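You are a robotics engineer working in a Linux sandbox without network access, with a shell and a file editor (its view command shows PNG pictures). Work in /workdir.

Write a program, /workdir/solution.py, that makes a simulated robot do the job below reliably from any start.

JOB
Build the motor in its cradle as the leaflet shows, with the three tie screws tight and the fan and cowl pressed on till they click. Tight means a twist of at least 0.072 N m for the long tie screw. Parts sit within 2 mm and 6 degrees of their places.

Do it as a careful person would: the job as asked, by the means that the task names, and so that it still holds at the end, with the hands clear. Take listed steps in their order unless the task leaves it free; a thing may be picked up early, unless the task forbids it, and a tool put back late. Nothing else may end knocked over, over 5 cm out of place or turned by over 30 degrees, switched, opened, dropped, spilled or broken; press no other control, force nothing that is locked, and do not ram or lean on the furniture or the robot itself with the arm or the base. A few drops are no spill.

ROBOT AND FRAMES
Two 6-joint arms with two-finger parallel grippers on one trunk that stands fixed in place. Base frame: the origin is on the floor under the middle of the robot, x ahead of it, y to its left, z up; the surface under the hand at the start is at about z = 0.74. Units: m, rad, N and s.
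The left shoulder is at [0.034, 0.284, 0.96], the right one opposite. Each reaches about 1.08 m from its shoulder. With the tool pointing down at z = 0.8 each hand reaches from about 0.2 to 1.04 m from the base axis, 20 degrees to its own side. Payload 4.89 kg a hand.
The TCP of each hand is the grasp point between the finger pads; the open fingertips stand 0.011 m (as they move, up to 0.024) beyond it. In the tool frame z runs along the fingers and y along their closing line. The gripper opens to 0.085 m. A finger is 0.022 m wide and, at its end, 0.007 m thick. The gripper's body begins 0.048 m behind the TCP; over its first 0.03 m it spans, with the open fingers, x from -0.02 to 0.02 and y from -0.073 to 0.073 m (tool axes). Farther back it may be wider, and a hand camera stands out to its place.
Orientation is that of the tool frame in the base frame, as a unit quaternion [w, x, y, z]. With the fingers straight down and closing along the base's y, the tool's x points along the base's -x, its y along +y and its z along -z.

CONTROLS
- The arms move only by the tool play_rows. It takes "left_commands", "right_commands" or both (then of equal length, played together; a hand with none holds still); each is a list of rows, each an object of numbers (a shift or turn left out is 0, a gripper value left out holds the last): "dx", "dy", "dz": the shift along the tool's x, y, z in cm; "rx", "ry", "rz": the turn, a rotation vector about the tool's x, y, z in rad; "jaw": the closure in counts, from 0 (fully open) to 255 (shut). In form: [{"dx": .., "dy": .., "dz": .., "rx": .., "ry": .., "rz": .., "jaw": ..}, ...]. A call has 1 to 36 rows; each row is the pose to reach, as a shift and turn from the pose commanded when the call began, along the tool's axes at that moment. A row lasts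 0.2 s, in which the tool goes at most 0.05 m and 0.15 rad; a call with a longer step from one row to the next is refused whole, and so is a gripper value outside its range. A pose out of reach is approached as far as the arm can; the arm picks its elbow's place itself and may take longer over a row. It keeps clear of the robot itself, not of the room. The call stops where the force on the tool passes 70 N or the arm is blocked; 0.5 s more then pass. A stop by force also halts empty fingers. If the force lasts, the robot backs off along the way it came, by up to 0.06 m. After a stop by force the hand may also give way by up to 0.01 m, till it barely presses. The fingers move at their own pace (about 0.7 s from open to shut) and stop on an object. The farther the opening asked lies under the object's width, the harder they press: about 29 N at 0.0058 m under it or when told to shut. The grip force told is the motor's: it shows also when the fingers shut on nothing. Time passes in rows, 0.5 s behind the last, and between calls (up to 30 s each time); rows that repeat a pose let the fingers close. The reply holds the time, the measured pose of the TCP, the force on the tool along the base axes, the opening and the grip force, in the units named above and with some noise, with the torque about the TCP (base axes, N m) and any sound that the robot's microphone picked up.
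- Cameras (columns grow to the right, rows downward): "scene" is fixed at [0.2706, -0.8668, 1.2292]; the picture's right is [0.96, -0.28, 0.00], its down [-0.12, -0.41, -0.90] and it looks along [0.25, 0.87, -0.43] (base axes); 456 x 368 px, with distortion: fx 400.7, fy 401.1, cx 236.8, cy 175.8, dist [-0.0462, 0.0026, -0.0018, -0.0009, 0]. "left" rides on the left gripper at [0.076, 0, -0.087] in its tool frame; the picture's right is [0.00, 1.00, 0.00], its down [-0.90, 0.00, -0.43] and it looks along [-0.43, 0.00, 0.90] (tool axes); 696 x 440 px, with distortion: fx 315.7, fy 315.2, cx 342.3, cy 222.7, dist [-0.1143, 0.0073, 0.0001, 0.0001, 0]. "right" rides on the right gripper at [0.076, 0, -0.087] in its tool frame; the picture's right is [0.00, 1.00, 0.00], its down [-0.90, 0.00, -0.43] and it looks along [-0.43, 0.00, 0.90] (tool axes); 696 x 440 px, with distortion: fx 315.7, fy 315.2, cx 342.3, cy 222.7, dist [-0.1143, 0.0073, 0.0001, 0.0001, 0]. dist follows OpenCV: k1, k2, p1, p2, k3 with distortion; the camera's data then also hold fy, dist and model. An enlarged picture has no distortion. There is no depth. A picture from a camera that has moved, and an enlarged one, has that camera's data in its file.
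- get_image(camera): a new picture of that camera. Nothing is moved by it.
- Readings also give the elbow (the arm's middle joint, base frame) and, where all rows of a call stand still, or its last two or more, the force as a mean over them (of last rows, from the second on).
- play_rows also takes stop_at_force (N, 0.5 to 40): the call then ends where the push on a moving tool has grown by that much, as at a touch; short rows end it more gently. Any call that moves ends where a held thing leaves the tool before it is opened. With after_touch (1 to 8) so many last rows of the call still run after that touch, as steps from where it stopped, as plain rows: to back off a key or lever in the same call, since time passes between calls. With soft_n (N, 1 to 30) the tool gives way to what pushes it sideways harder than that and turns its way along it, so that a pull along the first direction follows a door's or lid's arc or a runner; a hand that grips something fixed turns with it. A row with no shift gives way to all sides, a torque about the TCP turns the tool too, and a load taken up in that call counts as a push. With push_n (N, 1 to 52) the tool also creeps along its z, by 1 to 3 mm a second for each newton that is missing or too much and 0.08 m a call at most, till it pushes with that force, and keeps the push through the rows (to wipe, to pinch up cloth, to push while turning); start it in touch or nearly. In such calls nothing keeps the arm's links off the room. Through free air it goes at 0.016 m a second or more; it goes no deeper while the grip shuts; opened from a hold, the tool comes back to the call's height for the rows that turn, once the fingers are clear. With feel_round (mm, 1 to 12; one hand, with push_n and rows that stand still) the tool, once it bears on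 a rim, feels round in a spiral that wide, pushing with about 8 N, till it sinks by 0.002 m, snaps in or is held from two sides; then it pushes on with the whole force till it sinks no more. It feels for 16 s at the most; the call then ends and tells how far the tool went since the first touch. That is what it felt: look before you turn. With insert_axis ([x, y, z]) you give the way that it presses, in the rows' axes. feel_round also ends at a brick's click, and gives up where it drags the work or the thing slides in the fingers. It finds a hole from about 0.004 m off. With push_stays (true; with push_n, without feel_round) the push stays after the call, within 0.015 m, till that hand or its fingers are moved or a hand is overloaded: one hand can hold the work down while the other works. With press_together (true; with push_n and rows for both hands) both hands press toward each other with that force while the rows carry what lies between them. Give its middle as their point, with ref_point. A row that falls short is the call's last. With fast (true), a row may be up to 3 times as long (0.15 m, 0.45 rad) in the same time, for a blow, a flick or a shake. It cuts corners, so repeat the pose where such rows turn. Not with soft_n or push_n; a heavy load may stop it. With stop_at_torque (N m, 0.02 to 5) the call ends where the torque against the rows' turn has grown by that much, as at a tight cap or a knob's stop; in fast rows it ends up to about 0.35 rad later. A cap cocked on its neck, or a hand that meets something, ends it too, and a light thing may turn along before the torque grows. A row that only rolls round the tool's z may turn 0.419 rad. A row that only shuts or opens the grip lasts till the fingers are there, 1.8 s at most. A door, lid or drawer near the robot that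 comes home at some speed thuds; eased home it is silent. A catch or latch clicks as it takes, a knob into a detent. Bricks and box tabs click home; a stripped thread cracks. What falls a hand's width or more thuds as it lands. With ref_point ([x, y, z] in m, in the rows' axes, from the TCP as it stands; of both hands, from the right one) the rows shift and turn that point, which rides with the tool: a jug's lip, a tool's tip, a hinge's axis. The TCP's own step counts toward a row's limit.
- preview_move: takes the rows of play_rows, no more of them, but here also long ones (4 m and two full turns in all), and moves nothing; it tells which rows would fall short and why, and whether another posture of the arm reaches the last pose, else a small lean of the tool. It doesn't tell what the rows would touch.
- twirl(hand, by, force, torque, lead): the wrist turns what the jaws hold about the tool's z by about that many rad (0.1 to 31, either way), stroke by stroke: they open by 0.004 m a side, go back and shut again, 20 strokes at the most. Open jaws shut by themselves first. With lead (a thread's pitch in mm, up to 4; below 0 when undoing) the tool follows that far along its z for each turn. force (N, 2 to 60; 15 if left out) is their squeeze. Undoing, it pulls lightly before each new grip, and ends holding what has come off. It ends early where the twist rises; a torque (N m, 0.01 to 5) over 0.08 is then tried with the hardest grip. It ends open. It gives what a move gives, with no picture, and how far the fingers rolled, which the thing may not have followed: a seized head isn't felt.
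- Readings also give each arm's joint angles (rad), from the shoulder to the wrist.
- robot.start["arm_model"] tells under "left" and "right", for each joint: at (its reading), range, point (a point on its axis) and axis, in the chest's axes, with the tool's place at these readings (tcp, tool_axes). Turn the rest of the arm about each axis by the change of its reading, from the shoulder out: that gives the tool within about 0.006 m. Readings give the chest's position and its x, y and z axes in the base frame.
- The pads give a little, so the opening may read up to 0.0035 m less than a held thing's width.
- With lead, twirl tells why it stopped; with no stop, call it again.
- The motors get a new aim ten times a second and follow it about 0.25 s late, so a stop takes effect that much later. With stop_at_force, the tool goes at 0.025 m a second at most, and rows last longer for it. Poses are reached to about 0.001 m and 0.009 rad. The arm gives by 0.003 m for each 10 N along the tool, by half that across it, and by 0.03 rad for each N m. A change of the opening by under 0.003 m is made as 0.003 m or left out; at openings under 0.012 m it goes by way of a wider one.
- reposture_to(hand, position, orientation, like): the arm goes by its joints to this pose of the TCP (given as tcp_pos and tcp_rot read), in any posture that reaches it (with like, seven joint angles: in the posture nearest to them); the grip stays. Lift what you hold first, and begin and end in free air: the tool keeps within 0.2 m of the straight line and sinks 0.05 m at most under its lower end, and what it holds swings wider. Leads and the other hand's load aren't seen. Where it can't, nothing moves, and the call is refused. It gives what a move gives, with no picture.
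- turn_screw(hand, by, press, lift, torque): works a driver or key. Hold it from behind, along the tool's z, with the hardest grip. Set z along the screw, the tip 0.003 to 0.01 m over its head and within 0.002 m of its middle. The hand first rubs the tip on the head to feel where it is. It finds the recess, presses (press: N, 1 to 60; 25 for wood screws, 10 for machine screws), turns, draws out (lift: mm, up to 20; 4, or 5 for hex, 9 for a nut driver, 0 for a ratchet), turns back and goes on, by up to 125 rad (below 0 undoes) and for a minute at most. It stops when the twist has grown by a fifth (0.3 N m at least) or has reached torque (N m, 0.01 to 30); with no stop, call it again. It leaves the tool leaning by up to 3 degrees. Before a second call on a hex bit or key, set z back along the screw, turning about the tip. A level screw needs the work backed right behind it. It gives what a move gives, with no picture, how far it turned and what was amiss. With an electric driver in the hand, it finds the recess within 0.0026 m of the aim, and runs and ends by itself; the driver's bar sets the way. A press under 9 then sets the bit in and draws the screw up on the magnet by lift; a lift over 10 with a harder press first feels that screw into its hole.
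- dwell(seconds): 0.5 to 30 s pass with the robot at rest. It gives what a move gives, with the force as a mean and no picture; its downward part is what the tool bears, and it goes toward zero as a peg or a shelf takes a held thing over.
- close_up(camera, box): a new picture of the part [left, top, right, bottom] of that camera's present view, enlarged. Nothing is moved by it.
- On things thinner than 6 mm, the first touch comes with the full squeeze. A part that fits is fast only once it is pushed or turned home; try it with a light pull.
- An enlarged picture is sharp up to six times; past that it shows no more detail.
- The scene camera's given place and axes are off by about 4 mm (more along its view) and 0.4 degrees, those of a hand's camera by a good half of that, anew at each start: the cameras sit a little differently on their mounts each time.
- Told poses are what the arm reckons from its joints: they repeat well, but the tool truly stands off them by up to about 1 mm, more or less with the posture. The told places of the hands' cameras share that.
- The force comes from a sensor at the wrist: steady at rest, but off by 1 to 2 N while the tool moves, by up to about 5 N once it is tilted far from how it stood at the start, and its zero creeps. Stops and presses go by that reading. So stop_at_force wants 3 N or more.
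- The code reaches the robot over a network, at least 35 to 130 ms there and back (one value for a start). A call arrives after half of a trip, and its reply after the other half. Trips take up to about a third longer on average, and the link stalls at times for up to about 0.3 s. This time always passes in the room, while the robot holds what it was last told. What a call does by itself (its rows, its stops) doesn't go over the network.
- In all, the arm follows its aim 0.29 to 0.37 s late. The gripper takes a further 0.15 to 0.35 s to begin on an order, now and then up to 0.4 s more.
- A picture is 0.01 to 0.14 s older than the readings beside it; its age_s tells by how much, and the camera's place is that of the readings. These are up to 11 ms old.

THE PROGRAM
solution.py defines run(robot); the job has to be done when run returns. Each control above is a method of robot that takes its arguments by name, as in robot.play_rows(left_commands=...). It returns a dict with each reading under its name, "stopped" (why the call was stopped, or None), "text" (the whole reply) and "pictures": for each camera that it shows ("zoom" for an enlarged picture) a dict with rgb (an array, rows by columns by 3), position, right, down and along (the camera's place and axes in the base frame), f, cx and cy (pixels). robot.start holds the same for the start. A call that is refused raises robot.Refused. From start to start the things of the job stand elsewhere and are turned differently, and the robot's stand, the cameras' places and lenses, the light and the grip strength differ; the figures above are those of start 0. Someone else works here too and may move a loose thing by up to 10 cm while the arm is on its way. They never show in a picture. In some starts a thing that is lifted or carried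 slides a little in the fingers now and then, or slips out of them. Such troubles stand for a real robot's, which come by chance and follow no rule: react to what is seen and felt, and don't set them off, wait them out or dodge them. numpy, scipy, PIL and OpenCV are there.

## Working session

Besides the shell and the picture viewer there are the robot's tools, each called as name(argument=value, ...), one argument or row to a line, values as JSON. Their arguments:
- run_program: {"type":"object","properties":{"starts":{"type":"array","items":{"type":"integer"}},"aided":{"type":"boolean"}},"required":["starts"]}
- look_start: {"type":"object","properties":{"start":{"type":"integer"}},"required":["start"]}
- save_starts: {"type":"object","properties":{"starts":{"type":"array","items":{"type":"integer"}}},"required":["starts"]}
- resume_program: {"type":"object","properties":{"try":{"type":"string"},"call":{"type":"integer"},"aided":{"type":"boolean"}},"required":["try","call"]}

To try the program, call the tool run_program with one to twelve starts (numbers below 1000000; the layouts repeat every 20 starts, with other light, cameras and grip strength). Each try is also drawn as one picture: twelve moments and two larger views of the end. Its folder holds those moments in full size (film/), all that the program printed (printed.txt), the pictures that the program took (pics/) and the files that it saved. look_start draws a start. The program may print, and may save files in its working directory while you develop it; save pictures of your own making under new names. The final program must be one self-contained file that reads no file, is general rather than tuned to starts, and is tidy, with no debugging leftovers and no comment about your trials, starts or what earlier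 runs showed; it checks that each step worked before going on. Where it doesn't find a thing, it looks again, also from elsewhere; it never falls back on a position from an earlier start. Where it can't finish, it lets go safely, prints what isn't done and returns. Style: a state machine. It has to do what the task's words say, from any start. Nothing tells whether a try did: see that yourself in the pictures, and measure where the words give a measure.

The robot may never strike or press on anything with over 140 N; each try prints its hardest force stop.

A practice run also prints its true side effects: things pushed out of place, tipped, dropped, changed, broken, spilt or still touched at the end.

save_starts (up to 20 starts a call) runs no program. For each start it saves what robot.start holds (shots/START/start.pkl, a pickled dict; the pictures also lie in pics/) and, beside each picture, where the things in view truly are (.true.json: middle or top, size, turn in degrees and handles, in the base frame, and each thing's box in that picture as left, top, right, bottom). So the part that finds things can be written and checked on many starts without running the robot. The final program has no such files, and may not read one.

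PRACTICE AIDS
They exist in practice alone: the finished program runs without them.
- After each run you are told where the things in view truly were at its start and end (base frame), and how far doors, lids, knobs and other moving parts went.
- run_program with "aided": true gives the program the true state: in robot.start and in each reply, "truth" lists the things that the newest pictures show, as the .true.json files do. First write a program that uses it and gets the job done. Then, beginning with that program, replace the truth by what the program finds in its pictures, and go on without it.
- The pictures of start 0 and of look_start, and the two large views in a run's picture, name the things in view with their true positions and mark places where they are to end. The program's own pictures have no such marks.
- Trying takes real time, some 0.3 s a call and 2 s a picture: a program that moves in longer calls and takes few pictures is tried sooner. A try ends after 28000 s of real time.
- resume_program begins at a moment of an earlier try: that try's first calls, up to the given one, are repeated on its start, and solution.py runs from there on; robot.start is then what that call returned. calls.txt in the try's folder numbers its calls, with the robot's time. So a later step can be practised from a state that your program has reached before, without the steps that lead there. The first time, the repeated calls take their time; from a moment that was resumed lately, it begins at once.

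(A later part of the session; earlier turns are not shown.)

run_program(
  starts=[0,2,14,4,5,1001,1002,1003,1004,1005,1006,1007],
  aided=true,
)

```text
start 0: the program ran to its end; ended at 66 s after 44 calls; force stops 0; side effects: none; picture: runs/036_start0/film.png
truly, at the start (base frame, m): round motor flange middle [0.356, 0.097, 0.752], turned -95.0 degrees; small sealed bearing middle [0.336, 0.321, 0.744], turned -122.0 degrees; small sealed bearing middle [0.413, 0.394, 0.744], turned -104.0 degrees; finned motor stator middle [0.567, 0.148, 0.773], turned -80.0 degrees; motor rotor middle [0.495, 0.315, 0.81], turned -90.0 degrees; motor end shield middle [0.358, -0.033, 0.759], turned -105.0 degrees; rubber shaft seal middle [0.423, -0.266, 0.744], turned -88.0 degrees; long tie screw middle [0.525, -0.127, 0.776], turned -90.0 degrees; long tie screw middle [0.525, -0.165, 0.776], turned -90.0 degrees; long tie screw middle [0.525, -0.203, 0.776], turned -90.0 degrees; cooling fan middle [0.38, -0.164, 0.746], turned -120.0 degrees; fan cowl middle [0.363, -0.362, 0.76], turned -114.0 degrees; cross screwdriver middle [0.518, -0.295, 0.845], turned 102.0 degrees; masking tape middle [0.805, -0.335, 0.752], turned -84.0 degrees; marker pen middle [0.805, -0.505, 0.749], turned -25.0 degrees; leaflet middle [0.784, 0.003, 0.873], turned -85.0 degrees
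truly, at the end (base frame, m): round motor flange middle [0.356, 0.097, 0.752], turned -95.0 degrees; small sealed bearing middle [0.336, 0.321, 0.744], turned -122.0 degrees; small sealed bearing middle [0.413, 0.394, 0.744], turned -104.0 degrees; finned motor stator middle [0.567, 0.148, 0.773], turned -80.0 degrees; motor rotor middle [0.495, 0.315, 0.81], turned -90.0 degrees; motor end shield middle [0.358, -0.033, 0.759], turned -105.0 degrees; rubber shaft seal middle [0.423, -0.266, 0.744], turned -88.0 degrees; long tie screw middle [0.525, -0.127, 0.776], turned -90.0 degrees; long tie screw middle [0.525, -0.165, 0.776], turned -90.0 degrees; long tie screw middle [0.525, -0.203, 0.776], turned -90.0 degrees; cooling fan middle [0.38, -0.164, 0.746], turned -120.0 degrees; fan cowl middle [0.363, -0.362, 0.76], turned -114.0 degrees; cross screwdriver middle [0.518, -0.295, 0.845], turned 102.0 degrees
Stopped: not found: tie screw. Not done: flange, bearing, stator, rotor, bearing, end shield, tie screw, tie screw, tie screw, seal, fan, cowl
calls 44 t 65.5 todo ['flange', 'bearing', 'stator', 'rotor', 'bearing', 'end shield', 'tie screw', 'tie screw', 'tie screw', 'seal', 'fan', 'cowl']

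start 2: the program ran to its end; ended at 826 s after 414 calls; force stops 0; side effects: none; picture: runs/036_start2/film.png
truly, at the start (base frame, m): round motor flange middle [0.403, 0.16, 0.752], turned -77.0 degrees; small sealed bearing middle [0.414, 0.286, 0.744], turned -70.0 degrees; small sealed bearing middle [0.279, 0.293, 0.744], turned -115.0 degrees; finned motor stator middle [0.533, 0.207, 0.773], turned -89.0 degrees; motor rotor middle [0.495, 0.315, 0.81], turned -90.0 degrees; motor end shield middle [0.375, -0.115, 0.759], turned -76.0 degrees; rubber shaft seal middle [0.292, -0.172, 0.744], turned -55.0 degrees; long tie screw middle [0.525, -0.127, 0.776], turned -90.0 degrees; long tie screw middle [0.525, -0.165, 0.776], turned -90.0 degrees; long tie screw middle [0.525, -0.203, 0.776], turned -90.0 degrees; cooling fan middle [0.438, -0.242, 0.746], turned -125.0 degrees; fan cowl middle [0.393, -0.326, 0.76], turned -73.0 degrees; cross screwdriver middle [0.518, -0.295, 0.845], turned 101.0 degrees; leaflet middle [0.773, 0.046, 0.873], turned -94.0 degrees; ear defenders middle [0.805, 0.475, 0.781], turned -75.0 degrees; masking tape middle [0.805, -0.335, 0.752], turned -84.0 degrees
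truly, at the end (base frame, m): round motor flange middle [0.455, 0.025, 0.783], turned -90.0 degrees; small sealed bearing middle [0.455, 0.025, 0.848], turned -68.0 degrees; finned motor stator middle [0.455, 0.025, 0.814], turned -89.0 degrees; motor rotor middle [0.455, 0.025, 0.82], turned -90.0 degrees; motor end shield middle [0.462, 0.025, 0.846], turned -90.0 degrees; rubber shaft seal middle [0.341, 0.019, 0.75], turned -90.0 degrees; long tie screw middle [0.493, 0.025, 0.828], turned -45.0 degrees; long tie screw middle [0.436, 0.058, 0.828], turned -31.0 degrees; long tie screw middle [0.436, -0.008, 0.828], turned -90.0 degrees; cooling fan middle [0.438, -0.242, 0.746], turned -125.0 degrees; fan cowl middle [0.393, -0.326, 0.76], turned -73.0 degrees; leaflet middle [0.773, 0.046, 0.873], turned -94.0 degrees; cross screwdriver middle [0.518, -0.295, 0.845], turned 101.0 degrees
the tie screw doesn't go in; trying again
the tie screw doesn't go in; trying again
the tie screw doesn't go in; trying again
the tie screw doesn't go in; trying again
the seal doesn't sit home; trying again
the seal had to be laid down; trying again
the seal had to be laid down; trying again
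solution.py:638: RuntimeWarning: Mean of empty slice.
  middle = np.argwhere(patch).mean(0)[::-1]
  ret = um.true_divide(
                     ~~~~^^^^^^^^^^^^^^^^^^^^^^^^^^^^^^^^^^^^^
  File "solution.py", line 640, in hunt
    small, weight = (cv2.resize(image, None, fx=shrink, fy=shrink, interpolation=cv2.INTER_AREA)
    ^^^^^^^^^^^^^
  File "solution.py", line 640, in <genexpr>
    small, weight = (cv2.resize(image, None, fx=shrink, fy=shrink, interpolation=cv2.INTER_AREA)
                     ~~~~~~~~~~^^^^^^^^^^^^^^^^^^^^^^^^^^^^^^^^^^^^^^^^^^^^^^^^^^^^^^^^^^^^^^^^^
cv2.error: OpenCV(4.12.0) /io/opencv/modules/imgproc/src/resize.cpp:4211: error: (-215:Assertion failed) inv_scale_x > 0 in function 'resize'


calls 414 t 822.8 todo ['seal', 'fan', 'cowl']

start 14: the simulator could not run this start; take another

start 4: the program ran to its end; ended at 862 s after 420 calls; force stops 0; side effects: none; picture: runs/036_start4/film.png
truly, at the start (base frame, m): round motor flange middle [0.33, 0.197, 0.752], turned -76.0 degrees; small sealed bearing middle [0.276, 0.345, 0.744], turned -69.0 degrees; small sealed bearing middle [0.481, 0.429, 0.744], turned -52.0 degrees; finned motor stator middle [0.592, 0.099, 0.773], turned -116.0 degrees; motor rotor middle [0.495, 0.315, 0.81], turned -90.0 degrees; motor end shield middle [0.428, -0.11, 0.759], turned -91.0 degrees; rubber shaft seal middle [0.284, -0.246, 0.744], turned -97.0 degrees; long tie screw middle [0.525, -0.127, 0.776], turned -90.0 degrees; long tie screw middle [0.525, -0.165, 0.776], turned -90.0 degrees; long tie screw middle [0.525, -0.203, 0.776], turned -90.0 degrees; cooling fan middle [0.39, -0.203, 0.746], turned -123.0 degrees; fan cowl middle [0.379, -0.336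, 0.76], turned -96.0 degrees; cross screwdriver middle [0.518, -0.295, 0.845], turned 101.0 degrees; leaflet middle [0.759, 0.033, 0.873], turned -94.0 degrees; masking tape middle [0.805, -0.335, 0.752], turned -84.0 degrees; ear defenders middle [0.805, 0.475, 0.781], turned -75.0 degrees
truly, at the end (base frame, m): round motor flange middle [0.455, 0.025, 0.783], turned -90.0 degrees; small sealed bearing middle [0.455, 0.025, 0.848], turned -42.0 degrees; finned motor stator middle [0.455, 0.025, 0.814], turned -117.0 degrees; motor rotor middle [0.455, 0.025, 0.82], turned -90.0 degrees; motor end shield middle [0.461, 0.025, 0.846], turned -89.0 degrees; rubber shaft seal middle [0.284, -0.246, 0.744], turned -97.0 degrees; long tie screw middle [0.493, 0.025, 0.827], turned -13.0 degrees; long tie screw middle [0.554, -0.18, 0.743], turned 2.0 degrees; long tie screw middle [0.525, -0.203, 0.776], turned -90.0 degrees; cooling fan middle [0.39, -0.203, 0.746], turned -123.0 degrees; fan cowl middle [0.379, -0.336, 0.76], turned -96.0 degrees; cross screwdriver middle [0.518, -0.295, 0.845], turned 101.0 degrees
the flange has slipped out of the fingers; trying again
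the stator has slipped out of the fingers; trying again
the bearing has slipped out of the fingers; trying again
the end shield has slipped out of the fingers; trying again
the tie screw has slipped out of the fingers; trying again
the tie screw doesn't go in; trying again
the tie screw doesn't go in; trying again
the tie screw doesn't go in; trying again
the tie screw doesn't go in; trying again
the tie screw doesn't go in; trying again
the tie screw doesn't go in; trying again
the tie screw doesn't go in; trying again
the tie screw doesn't go in; trying again
the tie screw doesn't go in; trying again
the tie screw doesn't go in; trying again
the tie screw doesn't go in; trying again
the tie screw doesn't go in; trying again
the tie screw doesn't go in; trying again
Stopped: the tie screw doesn't go in. Not done: tie screw, tie screw, tie screw, seal, fan, cowl
calls 420 t 861.8 todo ['tie screw', 'tie screw', 'tie screw', 'seal', 'fan', 'cowl']

start 5: the program ran to its end; ended at 1105 s after 719 calls; force stops 0; side effects: none; picture: runs/036_start5/film.png
truly, at the start (base frame, m): round motor flange middle [0.363, 0.168, 0.752], turned -95.0 degrees; small sealed bearing middle [0.435, 0.313, 0.744], turned -123.0 degrees; small sealed bearing middle [0.468, 0.408, 0.744], turned -103.0 degrees; finned motor stator middle [0.537, 0.188, 0.773], turned -120.0 degrees; motor rotor middle [0.495, 0.315, 0.81], turned -90.0 degrees; motor end shield middle [0.353, -0.099, 0.759], turned -109.0 degrees; rubber shaft seal middle [0.283, -0.231, 0.744], turned -99.0 degrees; long tie screw middle [0.525, -0.127, 0.776], turned -90.0 degrees; long tie screw middle [0.525, -0.165, 0.776], turned -90.0 degrees; long tie screw middle [0.525,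 -0.203, 0.776], turned -90.0 degrees; cooling fan middle [0.408, -0.227, 0.746], turned -84.0 degrees; fan cowl middle [0.297, -0.338, 0.76], turned -87.0 degrees; cross screwdriver middle [0.518, -0.295, 0.845], turned 102.0 degrees; masking tape middle [0.805, -0.335, 0.752], turned -84.0 degrees; leaflet middle [0.772, 0.149, 0.873], turned -91.0 degrees; marker pen middle [0.805, -0.505, 0.749], turned -25.0 degrees
truly, at the end (base frame, m): round motor flange middle [0.455, 0.025, 0.783], turned -90.0 degrees; small sealed bearing middle [0.455, 0.025, 0.791], turned 164.0 degrees; small sealed bearing middle [0.468, 0.408, 0.744], turned -103.0 degrees; finned motor stator middle [0.455, 0.025, 0.814], turned -121.0 degrees; motor rotor middle [0.656, 0.084, 0.756], turned -3.0 degrees; motor end shield middle [0.353, -0.099, 0.759], turned -109.0 degrees; rubber shaft seal middle [0.283, -0.231, 0.744], turned -99.0 degrees; long tie screw middle [0.525, -0.127, 0.776], turned -90.0 degrees; long tie screw middle [0.525, -0.165, 0.776], turned -90.0 degrees; long tie screw middle [0.525, -0.203, 0.776], turned -90.0 degrees; cooling fan middle [0.408, -0.227, 0.746], turned -84.0 degrees; fan cowl middle [0.297, -0.338, 0.76], turned -87.0 degrees; cross screwdriver middle [0.518, -0.295, 0.845], turned 102.0 degrees
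the flange has slipped out of the fingers; trying again
the bearing has slipped out of the fingers; trying again
the rotor has slipped out of the fingers; trying again
the rotor is in the fingers' way; trying again
the rotor didn't come between the fingers; trying again
the rotor didn't come between the fingers; trying again
the rotor didn't come between the fingers; trying again
the rotor didn't come between the fingers; trying again
the rotor didn't come between the fingers; trying again
calls 719 t 1101.3 todo ['rotor', 'bearing', 'end shield', 'tie screw', 'tie screw', 'tie screw', 'seal', 'fan', 'cowl']

start 1001: the program ran to its end; ended at 570 s after 299 calls; force stops 0; side effects: none; picture: runs/036_start1001/film.png
truly, at the start (base frame, m): round motor flange middle [0.348, 0.099, 0.752], turned -71.0 degrees; small sealed bearing middle [0.305, 0.277, 0.744], turned -58.0 degrees; small sealed bearing middle [0.291, 0.336, 0.744], turned -80.0 degrees; finned motor stator middle [0.529, 0.171, 0.773], turned -95.0 degrees; motor rotor middle [0.495, 0.315, 0.81], turned -90.0 degrees; motor end shield middle [0.393, -0.08, 0.759], turned -129.0 degrees; rubber shaft seal middle [0.365, -0.192, 0.744], turned -101.0 degrees; long tie screw middle [0.525, -0.127, 0.776], turned -90.0 degrees; long tie screw middle [0.525, -0.165, 0.776], turned -90.0 degrees; long tie screw middle [0.525, -0.203, 0.776], turned -90.0 degrees; cooling fan middle [0.378, -0.248, 0.746], turned -97.0 degrees; fan cowl middle [0.313, -0.338, 0.76], turned -63.0 degrees; cross screwdriver middle [0.518, -0.295, 0.845], turned 101.0 degrees; leaflet middle [0.754, 0.113, 0.873], turned -72.0 degrees
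truly, at the end (base frame, m): round motor flange middle [0.455, 0.025, 0.783], turned -90.0 degrees; small sealed bearing middle [0.455, 0.025, 0.791], turned -41.0 degrees; small sealed bearing middle [0.455, 0.025, 0.848], turned -81.0 degrees; finned motor stator middle [0.455, 0.025, 0.814], turned -96.0 degrees; motor rotor middle [0.455, 0.025, 0.82], turned 100.0 degrees; motor end shield middle [0.461, 0.025, 0.846], turned -90.0 degrees; rubber shaft seal middle [0.365, -0.192, 0.744], turned -101.0 degrees; long tie screw middle [0.525, -0.127, 0.776], turned -90.0 degrees; long tie screw middle [0.524, -0.021, 0.743], turned 152.0 degrees; long tie screw middle [0.525, -0.203, 0.776], turned -90.0 degrees; cooling fan middle [0.378, -0.248, 0.746], turned -97.0 degrees; fan cowl middle [0.313, -0.338, 0.76], turned -63.0 degrees; cross screwdriver middle [0.518, -0.295, 0.845], turned 101.0 degrees
the rotor has slipped out of the fingers; trying again
the end shield isn't where it was; trying again
the tie screw has slipped out of the fingers; trying again
Stopped: the tie screw lies where no hand can take it. Not done: tie screw, tie screw, tie screw, seal, fan, cowl
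calls 299 t 570.2 todo ['tie screw', 'tie screw', 'tie screw', 'seal', 'fan', 'cowl']

start 1002: the program ran to its end; ended at 968 s after 494 calls; force stops 0; side effects: none; picture: runs/036_start1002/film.png
truly, at the start (base frame, m): round motor flange middle [0.403, 0.16, 0.752], turned -76.0 degrees; small sealed bearing middle [0.414, 0.287, 0.744], turned -70.0 degrees; small sealed bearing middle [0.278, 0.293, 0.744], turned -115.0 degrees; finned motor stator middle [0.533, 0.208, 0.773], turned -89.0 degrees; motor rotor middle [0.495, 0.315, 0.81], turned -90.0 degrees; motor end shield middle [0.376, -0.115, 0.759], turned -76.0 degrees; rubber shaft seal middle [0.292, -0.171, 0.744], turned -55.0 degrees; long tie screw middle [0.525, -0.127, 0.776], turned -90.0 degrees; long tie screw middle [0.525, -0.165, 0.776], turned -90.0 degrees; long tie screw middle [0.525, -0.203, 0.776], turned -90.0 degrees; cooling fan middle [0.438, -0.242, 0.746], turned -125.0 degrees; fan cowl middle [0.393, -0.326, 0.76], turned -73.0 degrees; cross screwdriver middle [0.518, -0.295, 0.845], turned 102.0 degrees; leaflet middle [0.773, 0.046, 0.873], turned -94.0 degrees; masking tape middle [0.805, -0.335, 0.752], turned -84.0 degrees; ear defenders middle [0.805, 0.475, 0.781], turned -75.0 degrees
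truly, at the end (base frame, m): round motor flange middle [0.455, 0.025, 0.783], turned -90.0 degrees; small sealed bearing middle [0.455, 0.025, 0.791], turned -69.0 degrees; finned motor stator middle [0.455, 0.025, 0.814], turned -87.0 degrees; motor rotor middle [0.455, 0.025, 0.82], turned -90.0 degrees; motor end shield middle [0.461, 0.026, 0.846], turned -91.0 degrees; rubber shaft seal middle [0.292, -0.171, 0.744], turned -55.0 degrees; long tie screw middle [0.399, 0.098, 0.743], turned 162.0 degrees; long tie screw middle [0.493, 0.025, 0.828], turned -19.0 degrees; long tie screw middle [0.436, 0.058, 0.828], turned -120.0 degrees; cooling fan middle [0.438, -0.242, 0.746], turned -125.0 degrees; fan cowl middle [0.393, -0.326, 0.76], turned -73.0 degrees; cross screwdriver middle [0.518, -0.295, 0.845], turned 102.0 degrees
the bearing isn't where it was; trying again
the stator has slipped out of the fingers; trying again
the bearing has slipped out of the fingers; trying again
the tie screw has slipped out of the fingers; trying again
the tie screw didn't come between the fingers; trying again
the tie screw has slipped out of the fingers; trying again
the tie screw didn't come between the fingers; trying again
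the tie screw isn't where it was; trying again
Stopped: the tie screw lies where no hand can take it. Not done: tie screw, seal, fan, cowl
calls 494 t 968.1 todo ['tie screw', 'seal', 'fan', 'cowl']

start 1003: the program ran to its end; ended at 652 s after 348 calls; force stops 6, the hardest at 96 N; side effects: none; picture: runs/036_start1003/film.png
truly, at the start (base frame, m): round motor flange middle [0.318, 0.199, 0.752], turned -106.0 degrees; small sealed bearing middle [0.32, 0.335, 0.744], turned -126.0 degrees; small sealed bearing middle [0.293, 0.397, 0.744], turned -94.0 degrees; finned motor stator middle [0.538, 0.16, 0.773], turned -58.0 degrees; motor rotor middle [0.495, 0.315, 0.81], turned -90.0 degrees; motor end shield middle [0.401, -0.088, 0.759], turned -127.0 degrees; rubber shaft seal middle [0.328, -0.246, 0.744], turned -121.0 degrees; long tie screw middle [0.525, -0.127, 0.776], turned -90.0 degrees; long tie screw middle [0.525, -0.165, 0.776], turned -90.0 degrees; long tie screw middle [0.525, -0.203, 0.776], turned -90.0 degrees; cooling fan middle [0.423, -0.246, 0.746], turned -109.0 degrees; fan cowl middle [0.364, -0.362, 0.76], turned -83.0 degrees; cross screwdriver middle [0.518, -0.295, 0.845], turned 102.0 degrees; masking tape middle [0.805, -0.335, 0.752], turned -84.0 degrees; marker pen middle [0.805, -0.505, 0.749], turned -25.0 degrees; leaflet middle [0.767, 0.086, 0.873], turned -97.0 degrees
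truly, at the end (base frame, m): round motor flange middle [0.455, 0.025, 0.783], turned -90.0 degrees; small sealed bearing middle [0.455, 0.025, 0.791], turned -128.0 degrees; small sealed bearing middle [0.293, 0.397, 0.744], turned -94.0 degrees; finned motor stator middle [0.455, 0.025, 0.814], turned -59.0 degrees; motor rotor middle [0.453, 0.016, 0.857], turned -93.0 degrees; motor end shield middle [0.401, -0.088, 0.759], turned -127.0 degrees; rubber shaft seal middle [0.328, -0.246, 0.744], turned -121.0 degrees; long tie screw middle [0.525, -0.127, 0.776], turned -90.0 degrees; long tie screw middle [0.525, -0.165, 0.776], turned -90.0 degrees; long tie screw middle [0.525, -0.203, 0.776], turned -90.0 degrees; cooling fan middle [0.423, -0.246, 0.746], turned -109.0 degrees; fan cowl middle [0.364, -0.362, 0.76], turned -83.0 degrees; cross screwdriver middle [0.518, -0.295, 0.845], turned 102.0 degrees
the flange has slipped out of the fingers; trying again
the rotor has slipped out of the fingers; trying again
the rotor is in the fingers' way; trying again
the rotor is in the fingers' way; trying again
Stopped: the rotor isn't to be found. Not done: rotor, bearing, end shield, tie screw, tie screw, tie screw, seal, fan, cowl
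calls 348 t 652.2 todo ['rotor', 'bearing', 'end shield', 'tie screw', 'tie screw', 'tie screw', 'seal', 'fan', 'cowl']

start 1004: the simulator could not run this start; take another

start 1005: the simulator could not run this start; take another

start 1006: the program ran to its end; ended at 463 s after 242 calls; force stops 0; side effects: none; picture: runs/036_start1006/film.png
truly, at the start (base frame, m): round motor flange middle [0.321, 0.121, 0.752], turned -125.0 degrees; small sealed bearing middle [0.285, 0.296, 0.744], turned -68.0 degrees; small sealed bearing middle [0.398, 0.396, 0.744], turned -105.0 degrees; finned motor stator middle [0.583, 0.18, 0.773], turned -109.0 degrees; motor rotor middle [0.495, 0.315, 0.81], turned -90.0 degrees; motor end shield middle [0.35, -0.067, 0.759], turned -129.0 degrees; rubber shaft seal middle [0.404, -0.285, 0.744], turned -106.0 degrees; long tie screw middle [0.525, -0.127, 0.776], turned -90.0 degrees; long tie screw middle [0.525, -0.165, 0.776], turned -90.0 degrees; long tie screw middle [0.525, -0.203, 0.776], turned -90.0 degrees; cooling fan middle [0.377, -0.201, 0.746], turned -57.0 degrees; fan cowl middle [0.359, -0.353, 0.76], turned -84.0 degrees; cross screwdriver middle [0.518, -0.295, 0.845], turned 101.0 degrees; leaflet middle [0.737, 0.075, 0.873], turned -91.0 degrees; masking tape middle [0.805, -0.335, 0.752], turned -84.0 degrees; marker pen middle [0.805, -0.505, 0.749], turned -25.0 degrees
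truly, at the end (base frame, m): round motor flange middle [0.455, 0.025, 0.783], turned -90.0 degrees; small sealed bearing middle [0.455, 0.025, 0.791], turned -67.0 degrees; small sealed bearing middle [0.455, 0.024, 0.848], turned -105.0 degrees; finned motor stator middle [0.455, 0.025, 0.814], turned -109.0 degrees; motor rotor middle [0.455, 0.025, 0.82], turned -90.0 degrees; motor end shield middle [0.461, 0.024, 0.846], turned -90.0 degrees; rubber shaft seal middle [0.404, -0.285, 0.744], turned -106.0 degrees; long tie screw middle [0.523, -0.03, 0.743], turned 171.0 degrees; long tie screw middle [0.525, -0.165, 0.776], turned -90.0 degrees; long tie screw middle [0.525, -0.203, 0.776], turned -90.0 degrees; cooling fan middle [0.377, -0.201, 0.746], turned -57.0 degrees; fan cowl middle [0.359, -0.353, 0.76], turned -84.0 degrees; cross screwdriver middle [0.518, -0.295, 0.845], turned 101.0 degrees
the tie screw has slipped out of the fingers; trying again
Stopped: the tie screw lies where no hand can take it. Not done: tie screw, tie screw, tie screw, seal, fan, cowl
calls 242 t 462.7 todo ['tie screw', 'tie screw', 'tie screw', 'seal', 'fan', 'cowl']

start 1007: the simulator could not run this start; take another
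```

```bash
cd /workdir; ls -d runs/036*; for s in 14 1004 1005 1007; do ls runs/036_start$s 2>/dev/null | wc -l; tail -n 3 runs/036_start$s/log.txt 2>/dev/null | cut -c1-250; done; python3 dev/sl.py 036_start2 'choose end'
```

```text
runs/036_start0
runs/036_start1001
runs/036_start1002
runs/036_start1003
runs/036_start1004
runs/036_start1005
runs/036_start1006
runs/036_start1007
runs/036_start14
runs/036_start2
runs/036_start4
runs/036_start5
4
  #7 t22 l play_rows n13  -> (380.3 580.3 380.0) h0.1 lean(0.0 0.0) F[-0.4, 0.2, 0.6] M[-0.02, -0.06, 0.0] w85.1 g0 
  #8 t26 r play_rows n14  -> (359.7 -240.5 379.6) h-0.0 lean(0.0 0.0) F[0.2, 0.0, 0.0] M[-0.01, 0.02, 0.0] w85.1 g0 
  #15 t38 r play_rows n6  -> (450.0 -200.0 399.7) h-0.0 lean(0.0 0.0) F[-0.3, -0.3, 0.3] M[0.02, -0.04, 0.02] w85.1 g0 
16
== check flange  (call 59, t 122)
  #60 t123 l play_rows n3  -> (455.1 25.4 110.5) h-0.0 lean(0.1 -0.1) F[-0.1, -0.8, -0.3] M[0.1, -0.01, -0.01] w42.5 g0 
  #61 t126 l play_rows n4  -> (455.1 25.3 110.4) h-0.0 lean(0.1 -0.1) F[-0.3, -0.7, -0.3] M[0.09, -0.04, -0.02] w69.6 g0 
19
  preview every row is in reach
== sight bearing  (call 61, t 124)
  #62 t127 l play_rows n6  -> (474.7 26.0 211.1) h0.1 lean(-0.1 0.3) F[-0.1, 0.1, 0.5] M[0.0, 0.0, -0.02] w85.1 g0 
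4
  #19 t43 r play_rows n31  -> (491.2 -16.4 134.2) h129.9 lean(-0.3 -0.0) F[-0.3, -0.1, 0.0] M[0.04, -0.03, 0.02] w85.2 g0 
  #21 t48 r play_rows n18  -> (393.6 -35.3 134.0) h44.9 lean(20.2 20.2) F[-1.1, -1.3, 2.1] M[0.07, -0.02, -0.03] w85.2 g0 
  #23 t51 r play_rows n13  -> (404.7 25.2 126.3) h0.2 lean(0.0 -0.1) F[0.0, -0.4, 0.0] M[0.08, 0.0, -0.01] w85.2 g0 

[choose end shield 184] [sight 185] m034 rotor .51 [locate 189] m035 shield .74 d(0.5 -3.2 -0.5) m036 shield .76 [grip 193] [carry 197] m037 shield .68 d(0.1 -0.9 -1.3) m038 shield .71 d(0.5 -1.0 -1.8) [insert 199] #203 (455.6 24.8 142.1) w33.5 STOP [check 205] m039 shield .72
[choose tie screw 208] [sight 209] m040 shield .70 [locate 212] m041 screw .44 d(2.5 -5.5 0.1) m042 screw .40 [grip 216] [carry 220] [insert 221] #226 (493.0 25.6 196.8) w8.6 STOP T:shield (461 25 107) y-90 t3 !! the tie screw doesn't go in; trying again [carry 228] m043 shield .70 [insert 230] #232 (492.8 25.5 196.7) w8.6 STOP T:shield (461 25 107) y-90 t4 !! the tie screw doesn't go in; trying again [carry 234] m044 shield .70 [insert 236] #238 (493.8 23.7 196.7) w8.6 STOP T:screw (497 24 145) y-45 t1 !! the tie screw doesn't go in; trying again [carry 240] m045 shield .71 [insert 242] #244 (494.2 26.0 196.6) w8.6 STOP T:shield (461 25 107) y-90 t4 !! the tie screw doesn't go in; trying again [carry 246] m046 shield .70 [insert 248] [press 254] #258 (491.7 23.3 145.6) w0.0 STOP [check 259]
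[choose tie screw 261] [sight 262] m047 shield .70 [locate 265] m048 screw .44 d(2.9 -6.2 0.1) m049 screw .38 [grip 269] [carry 273] [insert 274] [press 279] #283 (436.8 56.6 145.4) w0.0 STOP [check 284]
[choose tie screw 286] [sight 287] m050 shield .70 [locate 290] m051 screw .44 d(3.0 -6.8 0.1) m052 screw .39 [grip 294] [carry 298] [insert 299] [press 303] #307 (436.3 -9.5 145.5) w0.0 STOP [check 308]
[choose seal 310] [sight 311] m053 rotor .59 [locate 314] m054 seal .72 d(-0.2 -4.3 -0.1) m055 seal .63 [grip 318] [carry 322] m056 seal .42 d(1.6 0.3 0.5) m057 seal .42 d(1.6 0.3 0.5) [insert 324] #326 (452.4 24.7 169.2) w18.4 STOP T:seal (453 25 149) y-56 t4 [press 328] #332 (454.0 25.2 173.0) w13.7 STOP T:seal (450 25 142) y-74 t72 #335 (454.9 24.0 164.6) w13.3 STOP !! the seal doesn't sit home; trying again [search 336] change m058 [489, 174, 51]
[choose seal 347] [sight 355] m060 rotor .62 [locate 360] [grip 362] [set_down 367] #370 (340.3 19.8 24.3) w18.0 STOP T:seal (340 20 13) y-89 t89 !! the seal had to be laid down; trying again [search 372] change m061 [476, 350]
[choose seal 387] [sight 388] m064 rotor .61 [locate 393] [grip 395] [set_down 400] #403 (340.4 20.8 23.7) w18.4 STOP T:seal (341 21 11) y-90 t90 !! the seal had to be laid down; trying again [search 405] change m065 [93, 46] Traceback (most recent call last): File "solution.py", line 1885, in run b.run() ~~~~~^^ File "solution.py", line 1084, in run state = state() File "solution.py", line 1814, in g r = f(self, *a, **k) File "solution.py", line 1238, in search for fit in self.examine(view, change): ~~~~~~~~~~~~^^^^^^^^^^^^^^ File "solution.py", line 1849, in _ex for fit in _examine(self, view, change): ~~~~~~~~^^^^^^^^^^^^^^^^^^^^ File "solution.py", line 1276, in examine poses = [] if shape.slender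 else hunt(close, shape, inner, levels, solids) ~~~~^^^^^^^^^^^^^^^^^^^^^^^^^^^^^^^^^^^^^ File "solution.py", line 640, in hunt small, weight = (cv2.resize(image, None, fx=shrink, fy=shrink, interpolation=cv2.INTER_AREA) ^^^^^^^^^^^^^ File "solution.py", line 640, in <genexpr> small, weight = (cv2.resize(image, None, fx=shrink, fy=shrink, interpolation=cv2.INTER_AREA) ~~~~~~~~~~^^^^^^^^^^^^^^^^^^^^^^^^^^^^^^^^^^^^^^^^^^^^^^^^^^^^^^^^^^^^^^^^^ cv2.error: OpenCV(4.12.0) /io/opencv/modules/imgproc/src/resize.cpp:4211: error: (-215:Assertion failed) inv_scale_x > 0 in function 'resize'   !!                      ~~~~^^^^^^^^^^^^^^^^^^^^^^^^^^^^^^^^^^^^^ File "solution.py", line 640, in hunt small, weight = (cv2.resize(image, None, fx=shrink, fy=shrink, interpolation=cv2.INTER_AREA) ^^^^^^^^^^^^^ File "solution.py", line 640, in <genexpr> small, weight = (cv2.resize(image, None, fx=shrink, fy=shrink, interpolation=cv2.INTER_AREA) ~~~~~~~~~~^^^^^^^^^^^^^^^^^^^^^^^^^^^^^^^^^^^^^^^^^^^^^^^^^^^^^^^^^^^^^^^^^ cv2.error: OpenCV(4.12.0) /io/opencv/modules/imgproc/src/resize.cpp:4211: error: (-215:Assertion failed) inv_scale_x > 0 in function 'resize'   !! calls 414 t 822.8 todo ['seal', 'fan', 'cowl']
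```

```bash
cd /workdir && grep -n "== choose tie screw" -A32 runs/036_start2/log.txt | head -48 | cut -c1-230; cat runs/036_start0/log.txt | cut -c1-200 | tail -22; ls runs/036_start0/pics | head -70 | tr '\n' ' '
```

```text
283:== choose tie screw  (call 208, t 412)
284-  preview every row is in reach
285-== sight tie screw  (call 209, t 412)
286-  #210 t415 r play_rows n5  -> (474.4 25.2 210.9) h0.0 lean(0.1 0.1) F[0.3, 0.6, -0.4] M[-0.07, 0.05, -0.01] w85.0 g0 
287-   fit m040 end shield score 0.70 at (455.0 24.2 87.2) yaw -0.1 tilt (-0.1 0.1) moved [-0.24  0.12  0.1 ] dyaw 0.0 measure
288-== locate tie screw  (call 212, t 415)
289-  #213 t420 r play_rows n11  -> (522.8 -122.0 125.1) h-59.9 lean(-0.1 -0.2) F[0.0, 0.3, -0.3] M[-0.03, 0.01, 0.0] w22.3 g0 
290-   fit m041 tie screw score 0.44 at (524.8 -127.8 3.8) yaw -0.0 tilt (0.0 0.0) moved [ 2.45 -5.48  0.06] dyaw 0.0 measure
291-  #215 t422 r play_rows n4  -> (525.3 -127.6 108.9) h-59.9 lean(-0.1 -0.2) F[0.2, 0.9, 0.3] M[-0.11, 0.03, 0.01] w22.3 g0 
292-   fit m042 tie screw score 0.40 at (524.8 -127.6 3.8) yaw 0.0 tilt (0.0 0.0) moved [-0.02  0.12  0.02] dyaw 0.0 measure
293-== grip tie screw  (call 216, t 422)
294-  #217 t424 r play_rows n2  -> (525.3 -127.5 109.0) h-59.9 lean(-0.1 -0.2) F[0.3, 0.5, 0.5] M[-0.07, 0.05, 0.01] w22.3 g0 
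295-  #218 t426 r play_rows n8 {'stop_at_force': 6} -> (524.6 -127.8 75.3) h-59.9 lean(-0.1 -0.2) F[0.6, 0.8, 0.9] M[-0.11, 0.09, 0.01] w22.3 g0 
296-  #219 t429 r play_rows n1  -> (524.7 -127.7 74.5) h-59.9 lean(-0.1 -0.2) F[0.3, 0.0, 0.5] M[0.0, 0.05, 0.01] w8.6 g28 
297-     truth screw (525 -127 85) yaw -90.0 tilt 1
298-  #220 t431 r play_rows n6  -> (524.6 -127.6 123.3) h-59.9 lean(-0.1 -0.2) F[0.6, -0.5, -0.5] M[0.07, 0.09, -0.01] w8.6 g28 
299-    hold [ 0.13 -0.83 70.68] (-0.1 0.0)
300-== carry tie screw  (call 220, t 431)
301-     truth screw (496 25 154) yaw -45.0 tilt 0
302-  #221 t434 r play_rows n14  -> (492.9 24.7 205.6) h-0.0 lean(0.1 0.0) F[0.5, 0.2, 0.6] M[-0.03, 0.07, 0.0] w8.6 g28 
303-    hold [ 0.13 -0.83 70.68] (-0.1 0.0)
304-== insert tie screw  (call 221, t 434)
305-     truth screw (496 25 146) yaw -45.0 tilt 0
306-  #222 t436 r play_rows n2  -> (493.1 24.5 197.6) h-0.0 lean(0.0 0.0) F[-0.2, -0.2, 1.4] M[-0.02, 0.01, 0.0] w8.6 g28 
307-  #223 t437 r play_rows n2  -> (493.2 24.5 197.6) h-0.0 lean(0.0 0.0) F[-0.1, 0.0, 1.3] M[-0.01, 0.03, -0.01] w8.6 g28 
308-  #224 t438 r play_rows n2  -> (493.7 25.8 197.7) h-0.0 lean(0.1 0.0) F[0.0, -0.3, 0.0] M[0.01, -0.01, 0.0] w8.6 g28 
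309-  #225 t440 r play_rows n2  -> (492.9 25.6 197.3) h-0.0 lean(0.2 0.0) F[0.9, 0.1, 1.6] M[0.02, -0.07, -0.01] w8.6 g28 
310-     truth shield (461 25 107) yaw -90.0 tilt 3
311-  #226 t441 r play_rows n31 {'stop_at_force': 4} -> (493.0 25.6 196.8) h-0.0 lean(0.1 0.0) F[0.1, 0.7, 2.3] M[-0.08, -0.02, -0.01] w8.6 g28 stopped in row 4 (right hand): the force on the tool changed by as much as was asked; 
312-  #227 t442 r dwell n0 {'seconds': 0.5} -> (493.0 25.6 196.9) h-0.0 lean(0.0 0.0) F[-0.3, 0.7, 2.3] M[-0.1, -0.02, -0.01] w8.6 g28 
313-  #228 t444 r play_rows n2  -> (493.1 25.6 196.9) h-0.0 lean(0.1 0.0) F[0.0, 0.6, 2.2] M[-0.08, 0.01, 0.0] w8.6 g28 
314-!! the tie screw doesn't go in; trying again
315-    hold [ 0.13 -0.83 70.68] (-0.1 0.0)
--
381:== choose tie screw  (call 261, t 502)
382-  preview every row is in reach
383-== sight tie screw  (call 262, t 502)
384-  #263 t504 r play_rows n5  -> (474.0 25.1 209.7) h-0.0 lean(0.1 0.0) F[0.0, 0.7, -0.4] M[-0.1, 0.0, -0.01] w85.3 g0 
385-   fit m047 end shield score 0.70 at (455.2 24.0 87.4) yaw 0.3 tilt (-0.1 0.2) moved [-0.02  0.15 -0.08] dyaw -0.0 measure
386-== locate tie screw  (call 265, t 504)
387-  #266 t509 r play_rows n11  -> (522.1 -159.7 124.5) h-60.3 lean(0.1 -0.1) F[-0.1, 0.3, 0.0] M[-0.05, 0.0, 0.0] w22.3 g0 
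388-   fit m048 tie screw score 0.44 at (525.1 -165.9 3.8) yaw 0.0 tilt (-0.0 -0.0) moved [ 2.92 -6.2   0.06] dyaw 0.0 measure
389-  #268 t512 r play_rows n4  -> (524.7 -165.4 108.0) h-60.3 lean(0.1 -0.1) F[0.1, 0.7, 0.3] M[-0.09, 0.03, 0.0] w22.3 g0 
390-   fit m049 tie screw score 0.38 at (524.9 -165.9 3.8) yaw 0.0 tilt (-0.0 -0.0) moved [-0.21 -0.07  0.01] dyaw 0.0 measure
391-== grip tie screw  (call 269, t 512)
392-  #270 t513 r play_rows n2  -> (524.7 -165.3 108.2) h-60.3 lean(0.1 -0.1) F[0.2, 0.3, 0.4] M[-0.05, 0.03, 0.01] w22.3 g0 
393-  #271 t516 r play_rows n8 {'stop_at_force': 6} -> (525.3 -165.9 74.6) h-60.3 lean(0.1 -0.1) F[0.3, 0.1, 0.5] M[-0.02, 0.04, 0.0] w22.3 g0 
394-  #272 t517 r play_rows n1  -> (525.3 -165.9 74.7) h-59.7 lean(0.1 -0.1) F[0.3, 0.3, 0.9] M[-0.05, 0.06, 0.01] w8.6 g28 
START 0
== survey flange  (call 0, t 0)
  #1 t3 l play_rows n12  -> (360.0 240.3 380.3) h0.1 lean(0.0 0.0) F[0.0, 0.0, 0.3] M[0.01, 0.02, 0.02] w85.2 g0 
  #6 t15 l play_rows n13  -> (380.2 580.3 380.1) h0.1 lean(0.0 0.0) F[0.0, 0.1, -0.2] M[0.02, -0.01, 0.0] w85.2 g0 
  #7 t19 r play_rows n15  -> (359.6 -239.6 379.5) h-0.0 lean(0.0 -0.1) F[0.1, -0.2, 0.2] M[0.04, 0.01, -0.02] w85.2 g0 
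  #12 t23 r play_rows n6  -> (450.1 -199.8 399.4) h-0.0 lean(0.0 -0.2) F[0.0, -0.3, 0.2] M[0.05, 0.01, -0.01] w85.2 g0 
  #16 t28 r play_rows n15  -> (379.5 -580.2 379.2) h-0.0 lean(0.0 -0.1) F[-0.1, 0.1, 0.2] M[-0.02, -0.02, 0.0] w85.2 g0 
  #17 t32 l play_rows n15  -> (450.0 199.7 400.0) h0.1 lean(0.0 0.0) F[-0.7, 0.1, -0.1] M[-0.01, -0.1, 0.02] w85.2 g0 
  #20 t36 l play_rows n9  -> (400.2 379.9 360.4) h0.1 lean(0.0 0.0) F[-0.2, -0.8, 0.3] M[0.11, -0.05, -0.01] w85.2 g0 
  #24 t39 l play_rows n9  -> (381.0 580.2 379.8) h0.1 lean(0.0 0.0) F[-0.3, -0.3, -0.1] M[0.04, -0.05, 0.01] w85.2 g0 
  #25 t42 r play_rows n9  -> (399.9 -379.8 360.1) h-0.0 lean(0.0 -0.1) F[-0.3, -0.3, 0.1] M[0.05, -0.05, -0.01] w85.2 g0 
  #30 t47 r play_rows n12  -> (400.4 -79.3 360.4) h-0.1 lean(0.0 0.0) F[-0.2, -0.2, 0.1] M[0.05, -0.02, -0.01] w85.2 g0 
  #36 t53 r play_rows n18  -> (379.4 -579.9 379.5) h-0.1 lean(0.1 -0.0) F[-0.1, 0.1, 0.2] M[-0.02, 0.0, 0.0] w85.2 g0 
  #37 t57 l play_rows n18  -> (399.1 79.6 360.0) h0.1 lean(0.0 0.0) F[-0.1, -0.2, 0.2] M[0.04, -0.01, 0.01] w85.2 g0 
== give_up flange  (call 42, t 57)
!! Stopped: not found: tie screw. Not done: flange, bearing, stator, rotor, bearing, end shield, tie screw, tie screw, tie screw, seal, fan, cowl
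  #43 t61 l play_rows n6  -> (399.0 79.7 440.1) h0.1 lean(0.0 0.0) F[0.0, -0.3, -0.3] M[0.06, 0.01, 0.03] w85.2 g0 
  #44 t66 l play_rows n18  -> (381.1 580.2 380.0) h0.1 lean(0.0 0.0) F[-0.5, 0.0, -0.1] M[0.02, -0.1, 0.02] w85.2 g0 
!! calls 44 t 65.5 todo ['flange', 'bearing', 'stator', 'rotor', 'bearing', 'end shield', 'tie screw', 'tie screw', 'tie screw', 'seal', 'fan', 'cowl']
000_left.json 000_left.png 000_right.json 000_right.png 000_scene.json 000_scene.png 002_zoom.json 002_zoom.png 003_zoom.json 003_zoom.png 005_zoom.json 005_zoom.png 006_zoom.json 006_zoom.png 010_zoom.json 010_zoom.png 011_zoom.json 011_zoom.png 012_zoom.json 012_zoom.png 014_zoom.json 014_zoom.png 016_zoom.json 016_zoom.png 017_zoom.json 017_zoom.png 018_zoom.json 018_zoom.png 022_zoom.json 022_zoom.png 023_zoom.json 023_zoom.png 026_zoom.json 026_zoom.png 027_zoom.json 027_zoom.png 028_zoom.json 028_zoom.png 032_zoom.json 032_zoom.png 033_zoom.json 033_zoom.png 034_zoom.json 034_zoom.png 035_zoom.json 035_zoom.png 037_zoom.json 037_zoom.png 038_zoom.json 038_zoom.png 039_zoom.json 039_zoom.png 041_zoom.json 041_zoom.png 042_zoom.json 042_zoom.png 046_zoom.json 046_zoom.png 047_zoom.json 047_zoom.png 048_zoom.json 048_zoom.png 050_zoom.json 050_zoom.png 051_zoom.json 051_zoom.png 
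```

```bash
cd /workdir && python3 dev/sl.py 036_start4 'choose flange' | cut -c1-1500 | head -c 9000; python3 dev/mont.py 2>/dev/null; head -12 dev/mont.py
```

```text
[choose flange 60] [sight 61] m001 cradle .83 [locate 64] m002 flange .70 d(1.8 1.5 -0.4) m003 flange .68 [grip 68] [carry 72] m004 flange .66 m005 flange .66 [insert 74] !! INJECT flange 0.2 !! the flange has slipped out of the fingers; trying again [search 79] change m006 [5165]
[choose flange 92] [check 92] m008 flange .72
[choose bearing 95] [sight 97] m009 flange .75 [locate 100] m010 bearing .83 d(1.6 1.3 0.0) m011 bearing .66 [grip 104] [set_down 108] #111 (345.9 339.0 27.7) w25.6 STOP T:bearing (340 339 4) y-69 t0
[choose bearing 114] [sight 115] m012 flange .76 [locate 118] m013 bearing .67 m014 bearing .74 [grip 122] [carry 126] m015 bearing .68 m016 bearing .68 [insert 128] #130 (455.6 24.9 77.2) w25.6 STOP T:bearing (455 25 54) y-69 t1 [press 132] #136 (455.5 25.4 79.5) w12.8 STOP [check 137] m017 bearing .67
[choose stator 140] [sight 141] m018 flange .73 [locate 144] m019 stator .61 d(-2.6 3.0 0.1) m020 stator .59 [grip 148] [carry 152] m021 stator .60 m022 stator .60 [insert 154] !! INJECT stator 0.2 !! the stator has slipped out of the fingers; trying again [search 159] change m023 [3290, 102]
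[choose stator 172] [check 172] m025 stator .56
[choose rotor 175] [sight 176] m026 stator .58 [locate 179] m027 rotor .56 m028 rotor .56 [grip 183] [carry 187] m029 rotor .54 m030 rotor .56 d(1.1 -0.5 1.7) [insert 189] [check 197] m031 rotor .58 d(-1.6 0.3 1.1)
[choose bearing 200] [sight 201] m032 rotor .52 [locate 204] m033 bearing .68 d(2.0 2.0 0.0) m034 bearing .75 [grip 208] [carry 212] m035 bearing .73 m036 bearing .73 [insert 214] !! INJECT bearing 0.1 !! the bearing has slipped out of the fingers; trying again [search 220] change m037 [421]
[choose bearing 232] [press 232] [check 238] m039 bearing .75
[choose end shield 241] [sight 242] m040 rotor .59 [locate 246] m041 shield .75 d(-0.9 3.2 -0.4) m042 shield .74 [grip 250] [carry 254] m043 shield .67 m044 shield .67 [insert 256] !! INJECT end shield 0.2 !! the end shield has slipped out of the fingers; trying again [search 262] change m045 [4014, 886, 129]
[choose end shield 276] [check 276] m047 shield .73
[choose tie screw 279] [sight 280] m048 shield .72 [locate 283] m049 screw .45 d(-2.2 4.1 0.0) m050 screw .37 [grip 287] [carry 291] [insert 292] !! INJECT tie screw 0.1 !! the tie screw has slipped out of the fingers; trying again [search 299]
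[choose tie screw 305] [sight 306] m051 shield .71 [locate 309] m052 screw .43 d(-2.2 4.6 -0.0) m053 screw .41 [grip 313] [carry 317] [insert 318] #321 (492.4 24.8 190.7) w8.4 STOP !! the tie screw doesn't go in; trying again [carry 323] m054 shield .73 [insert 325] #328 (491.9 25.5 190.5) w8.4 STOP !! the tie screw doesn't go in; trying again [carry 330] m055 shield .74 [insert 332] #337 (491.6 23.0 192.0) w8.4 STOP T:screw (492 23 154) y-15 t1 !! the tie screw doesn't go in; trying again [carry 339] m056 shield .73 [insert 341] #346 (492.9 26.3 190.6) w8.4 STOP T:screw (493 26 152) y-16 t2 !! the tie screw doesn't go in; trying again [carry 348] m057 shield .72 [insert 350] #352 (490.7 24.2 192.0) w8.4 STOP !! the tie screw doesn't go in; trying again [carry 354] m058 shield .73 [insert 356] #358 (493.8 23.3 191.8) w8.4 STOP T:screw (494 23 154) y-15 t2 !! the tie screw doesn't go in; trying again [carry 360] m059 shield .72 [insert 362] #367 (491.6 25.4 191.8) w8.4 STOP T:screw (492 25 154) y-16 t2 !! the tie screw doesn't go in; trying again [carry 369] m060 shield .73 [insert 371] #373 (491.0 22.3 192.1) w8.4 STOP !! the tie screw doesn't go in; trying again [carry 375] m061 shield .72 [insert 377] #382 (493.9 26.0 190.8) w8.4 STOP T:screw (494 25 153) y-16 t2 !! the tie screw doesn't go in; trying again [carry 384] m062 shield .73 [insert 386] #388 (489.9 25.5 191.8) w8.4 STOP T:screw (490 25 154) y-15 t2 !! the tie screw doesn't go in; trying again [carry 390] m063 shi
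import sys,cv2,numpy as np
def mont(out,files,cols,rot=False,scale=1.0,label=True):
    ims=[]
    for f in files:
        im=cv2.imread(f) if isinstance(f,str) else f
        if rot: im=im[::-1,::-1].copy()
        if scale!=1: im=cv2.resize(im,None,fx=scale,fy=scale,interpolation=cv2.INTER_AREA if scale<1 else cv2.INTER_CUBIC)
        if label and isinstance(f,str): cv2.putText(im,f.split('/')[-1][:-4],(3,14),0,0.5,(0,0,255),1)
        ims.append(im)
    H=max(i.shape[0] for i in ims);W=max(i.shape[1] for i in ims)
    rows=(len(ims)+cols-1)//cols
    M=np.zeros((rows*H,cols*W,3),np.uint8)
```

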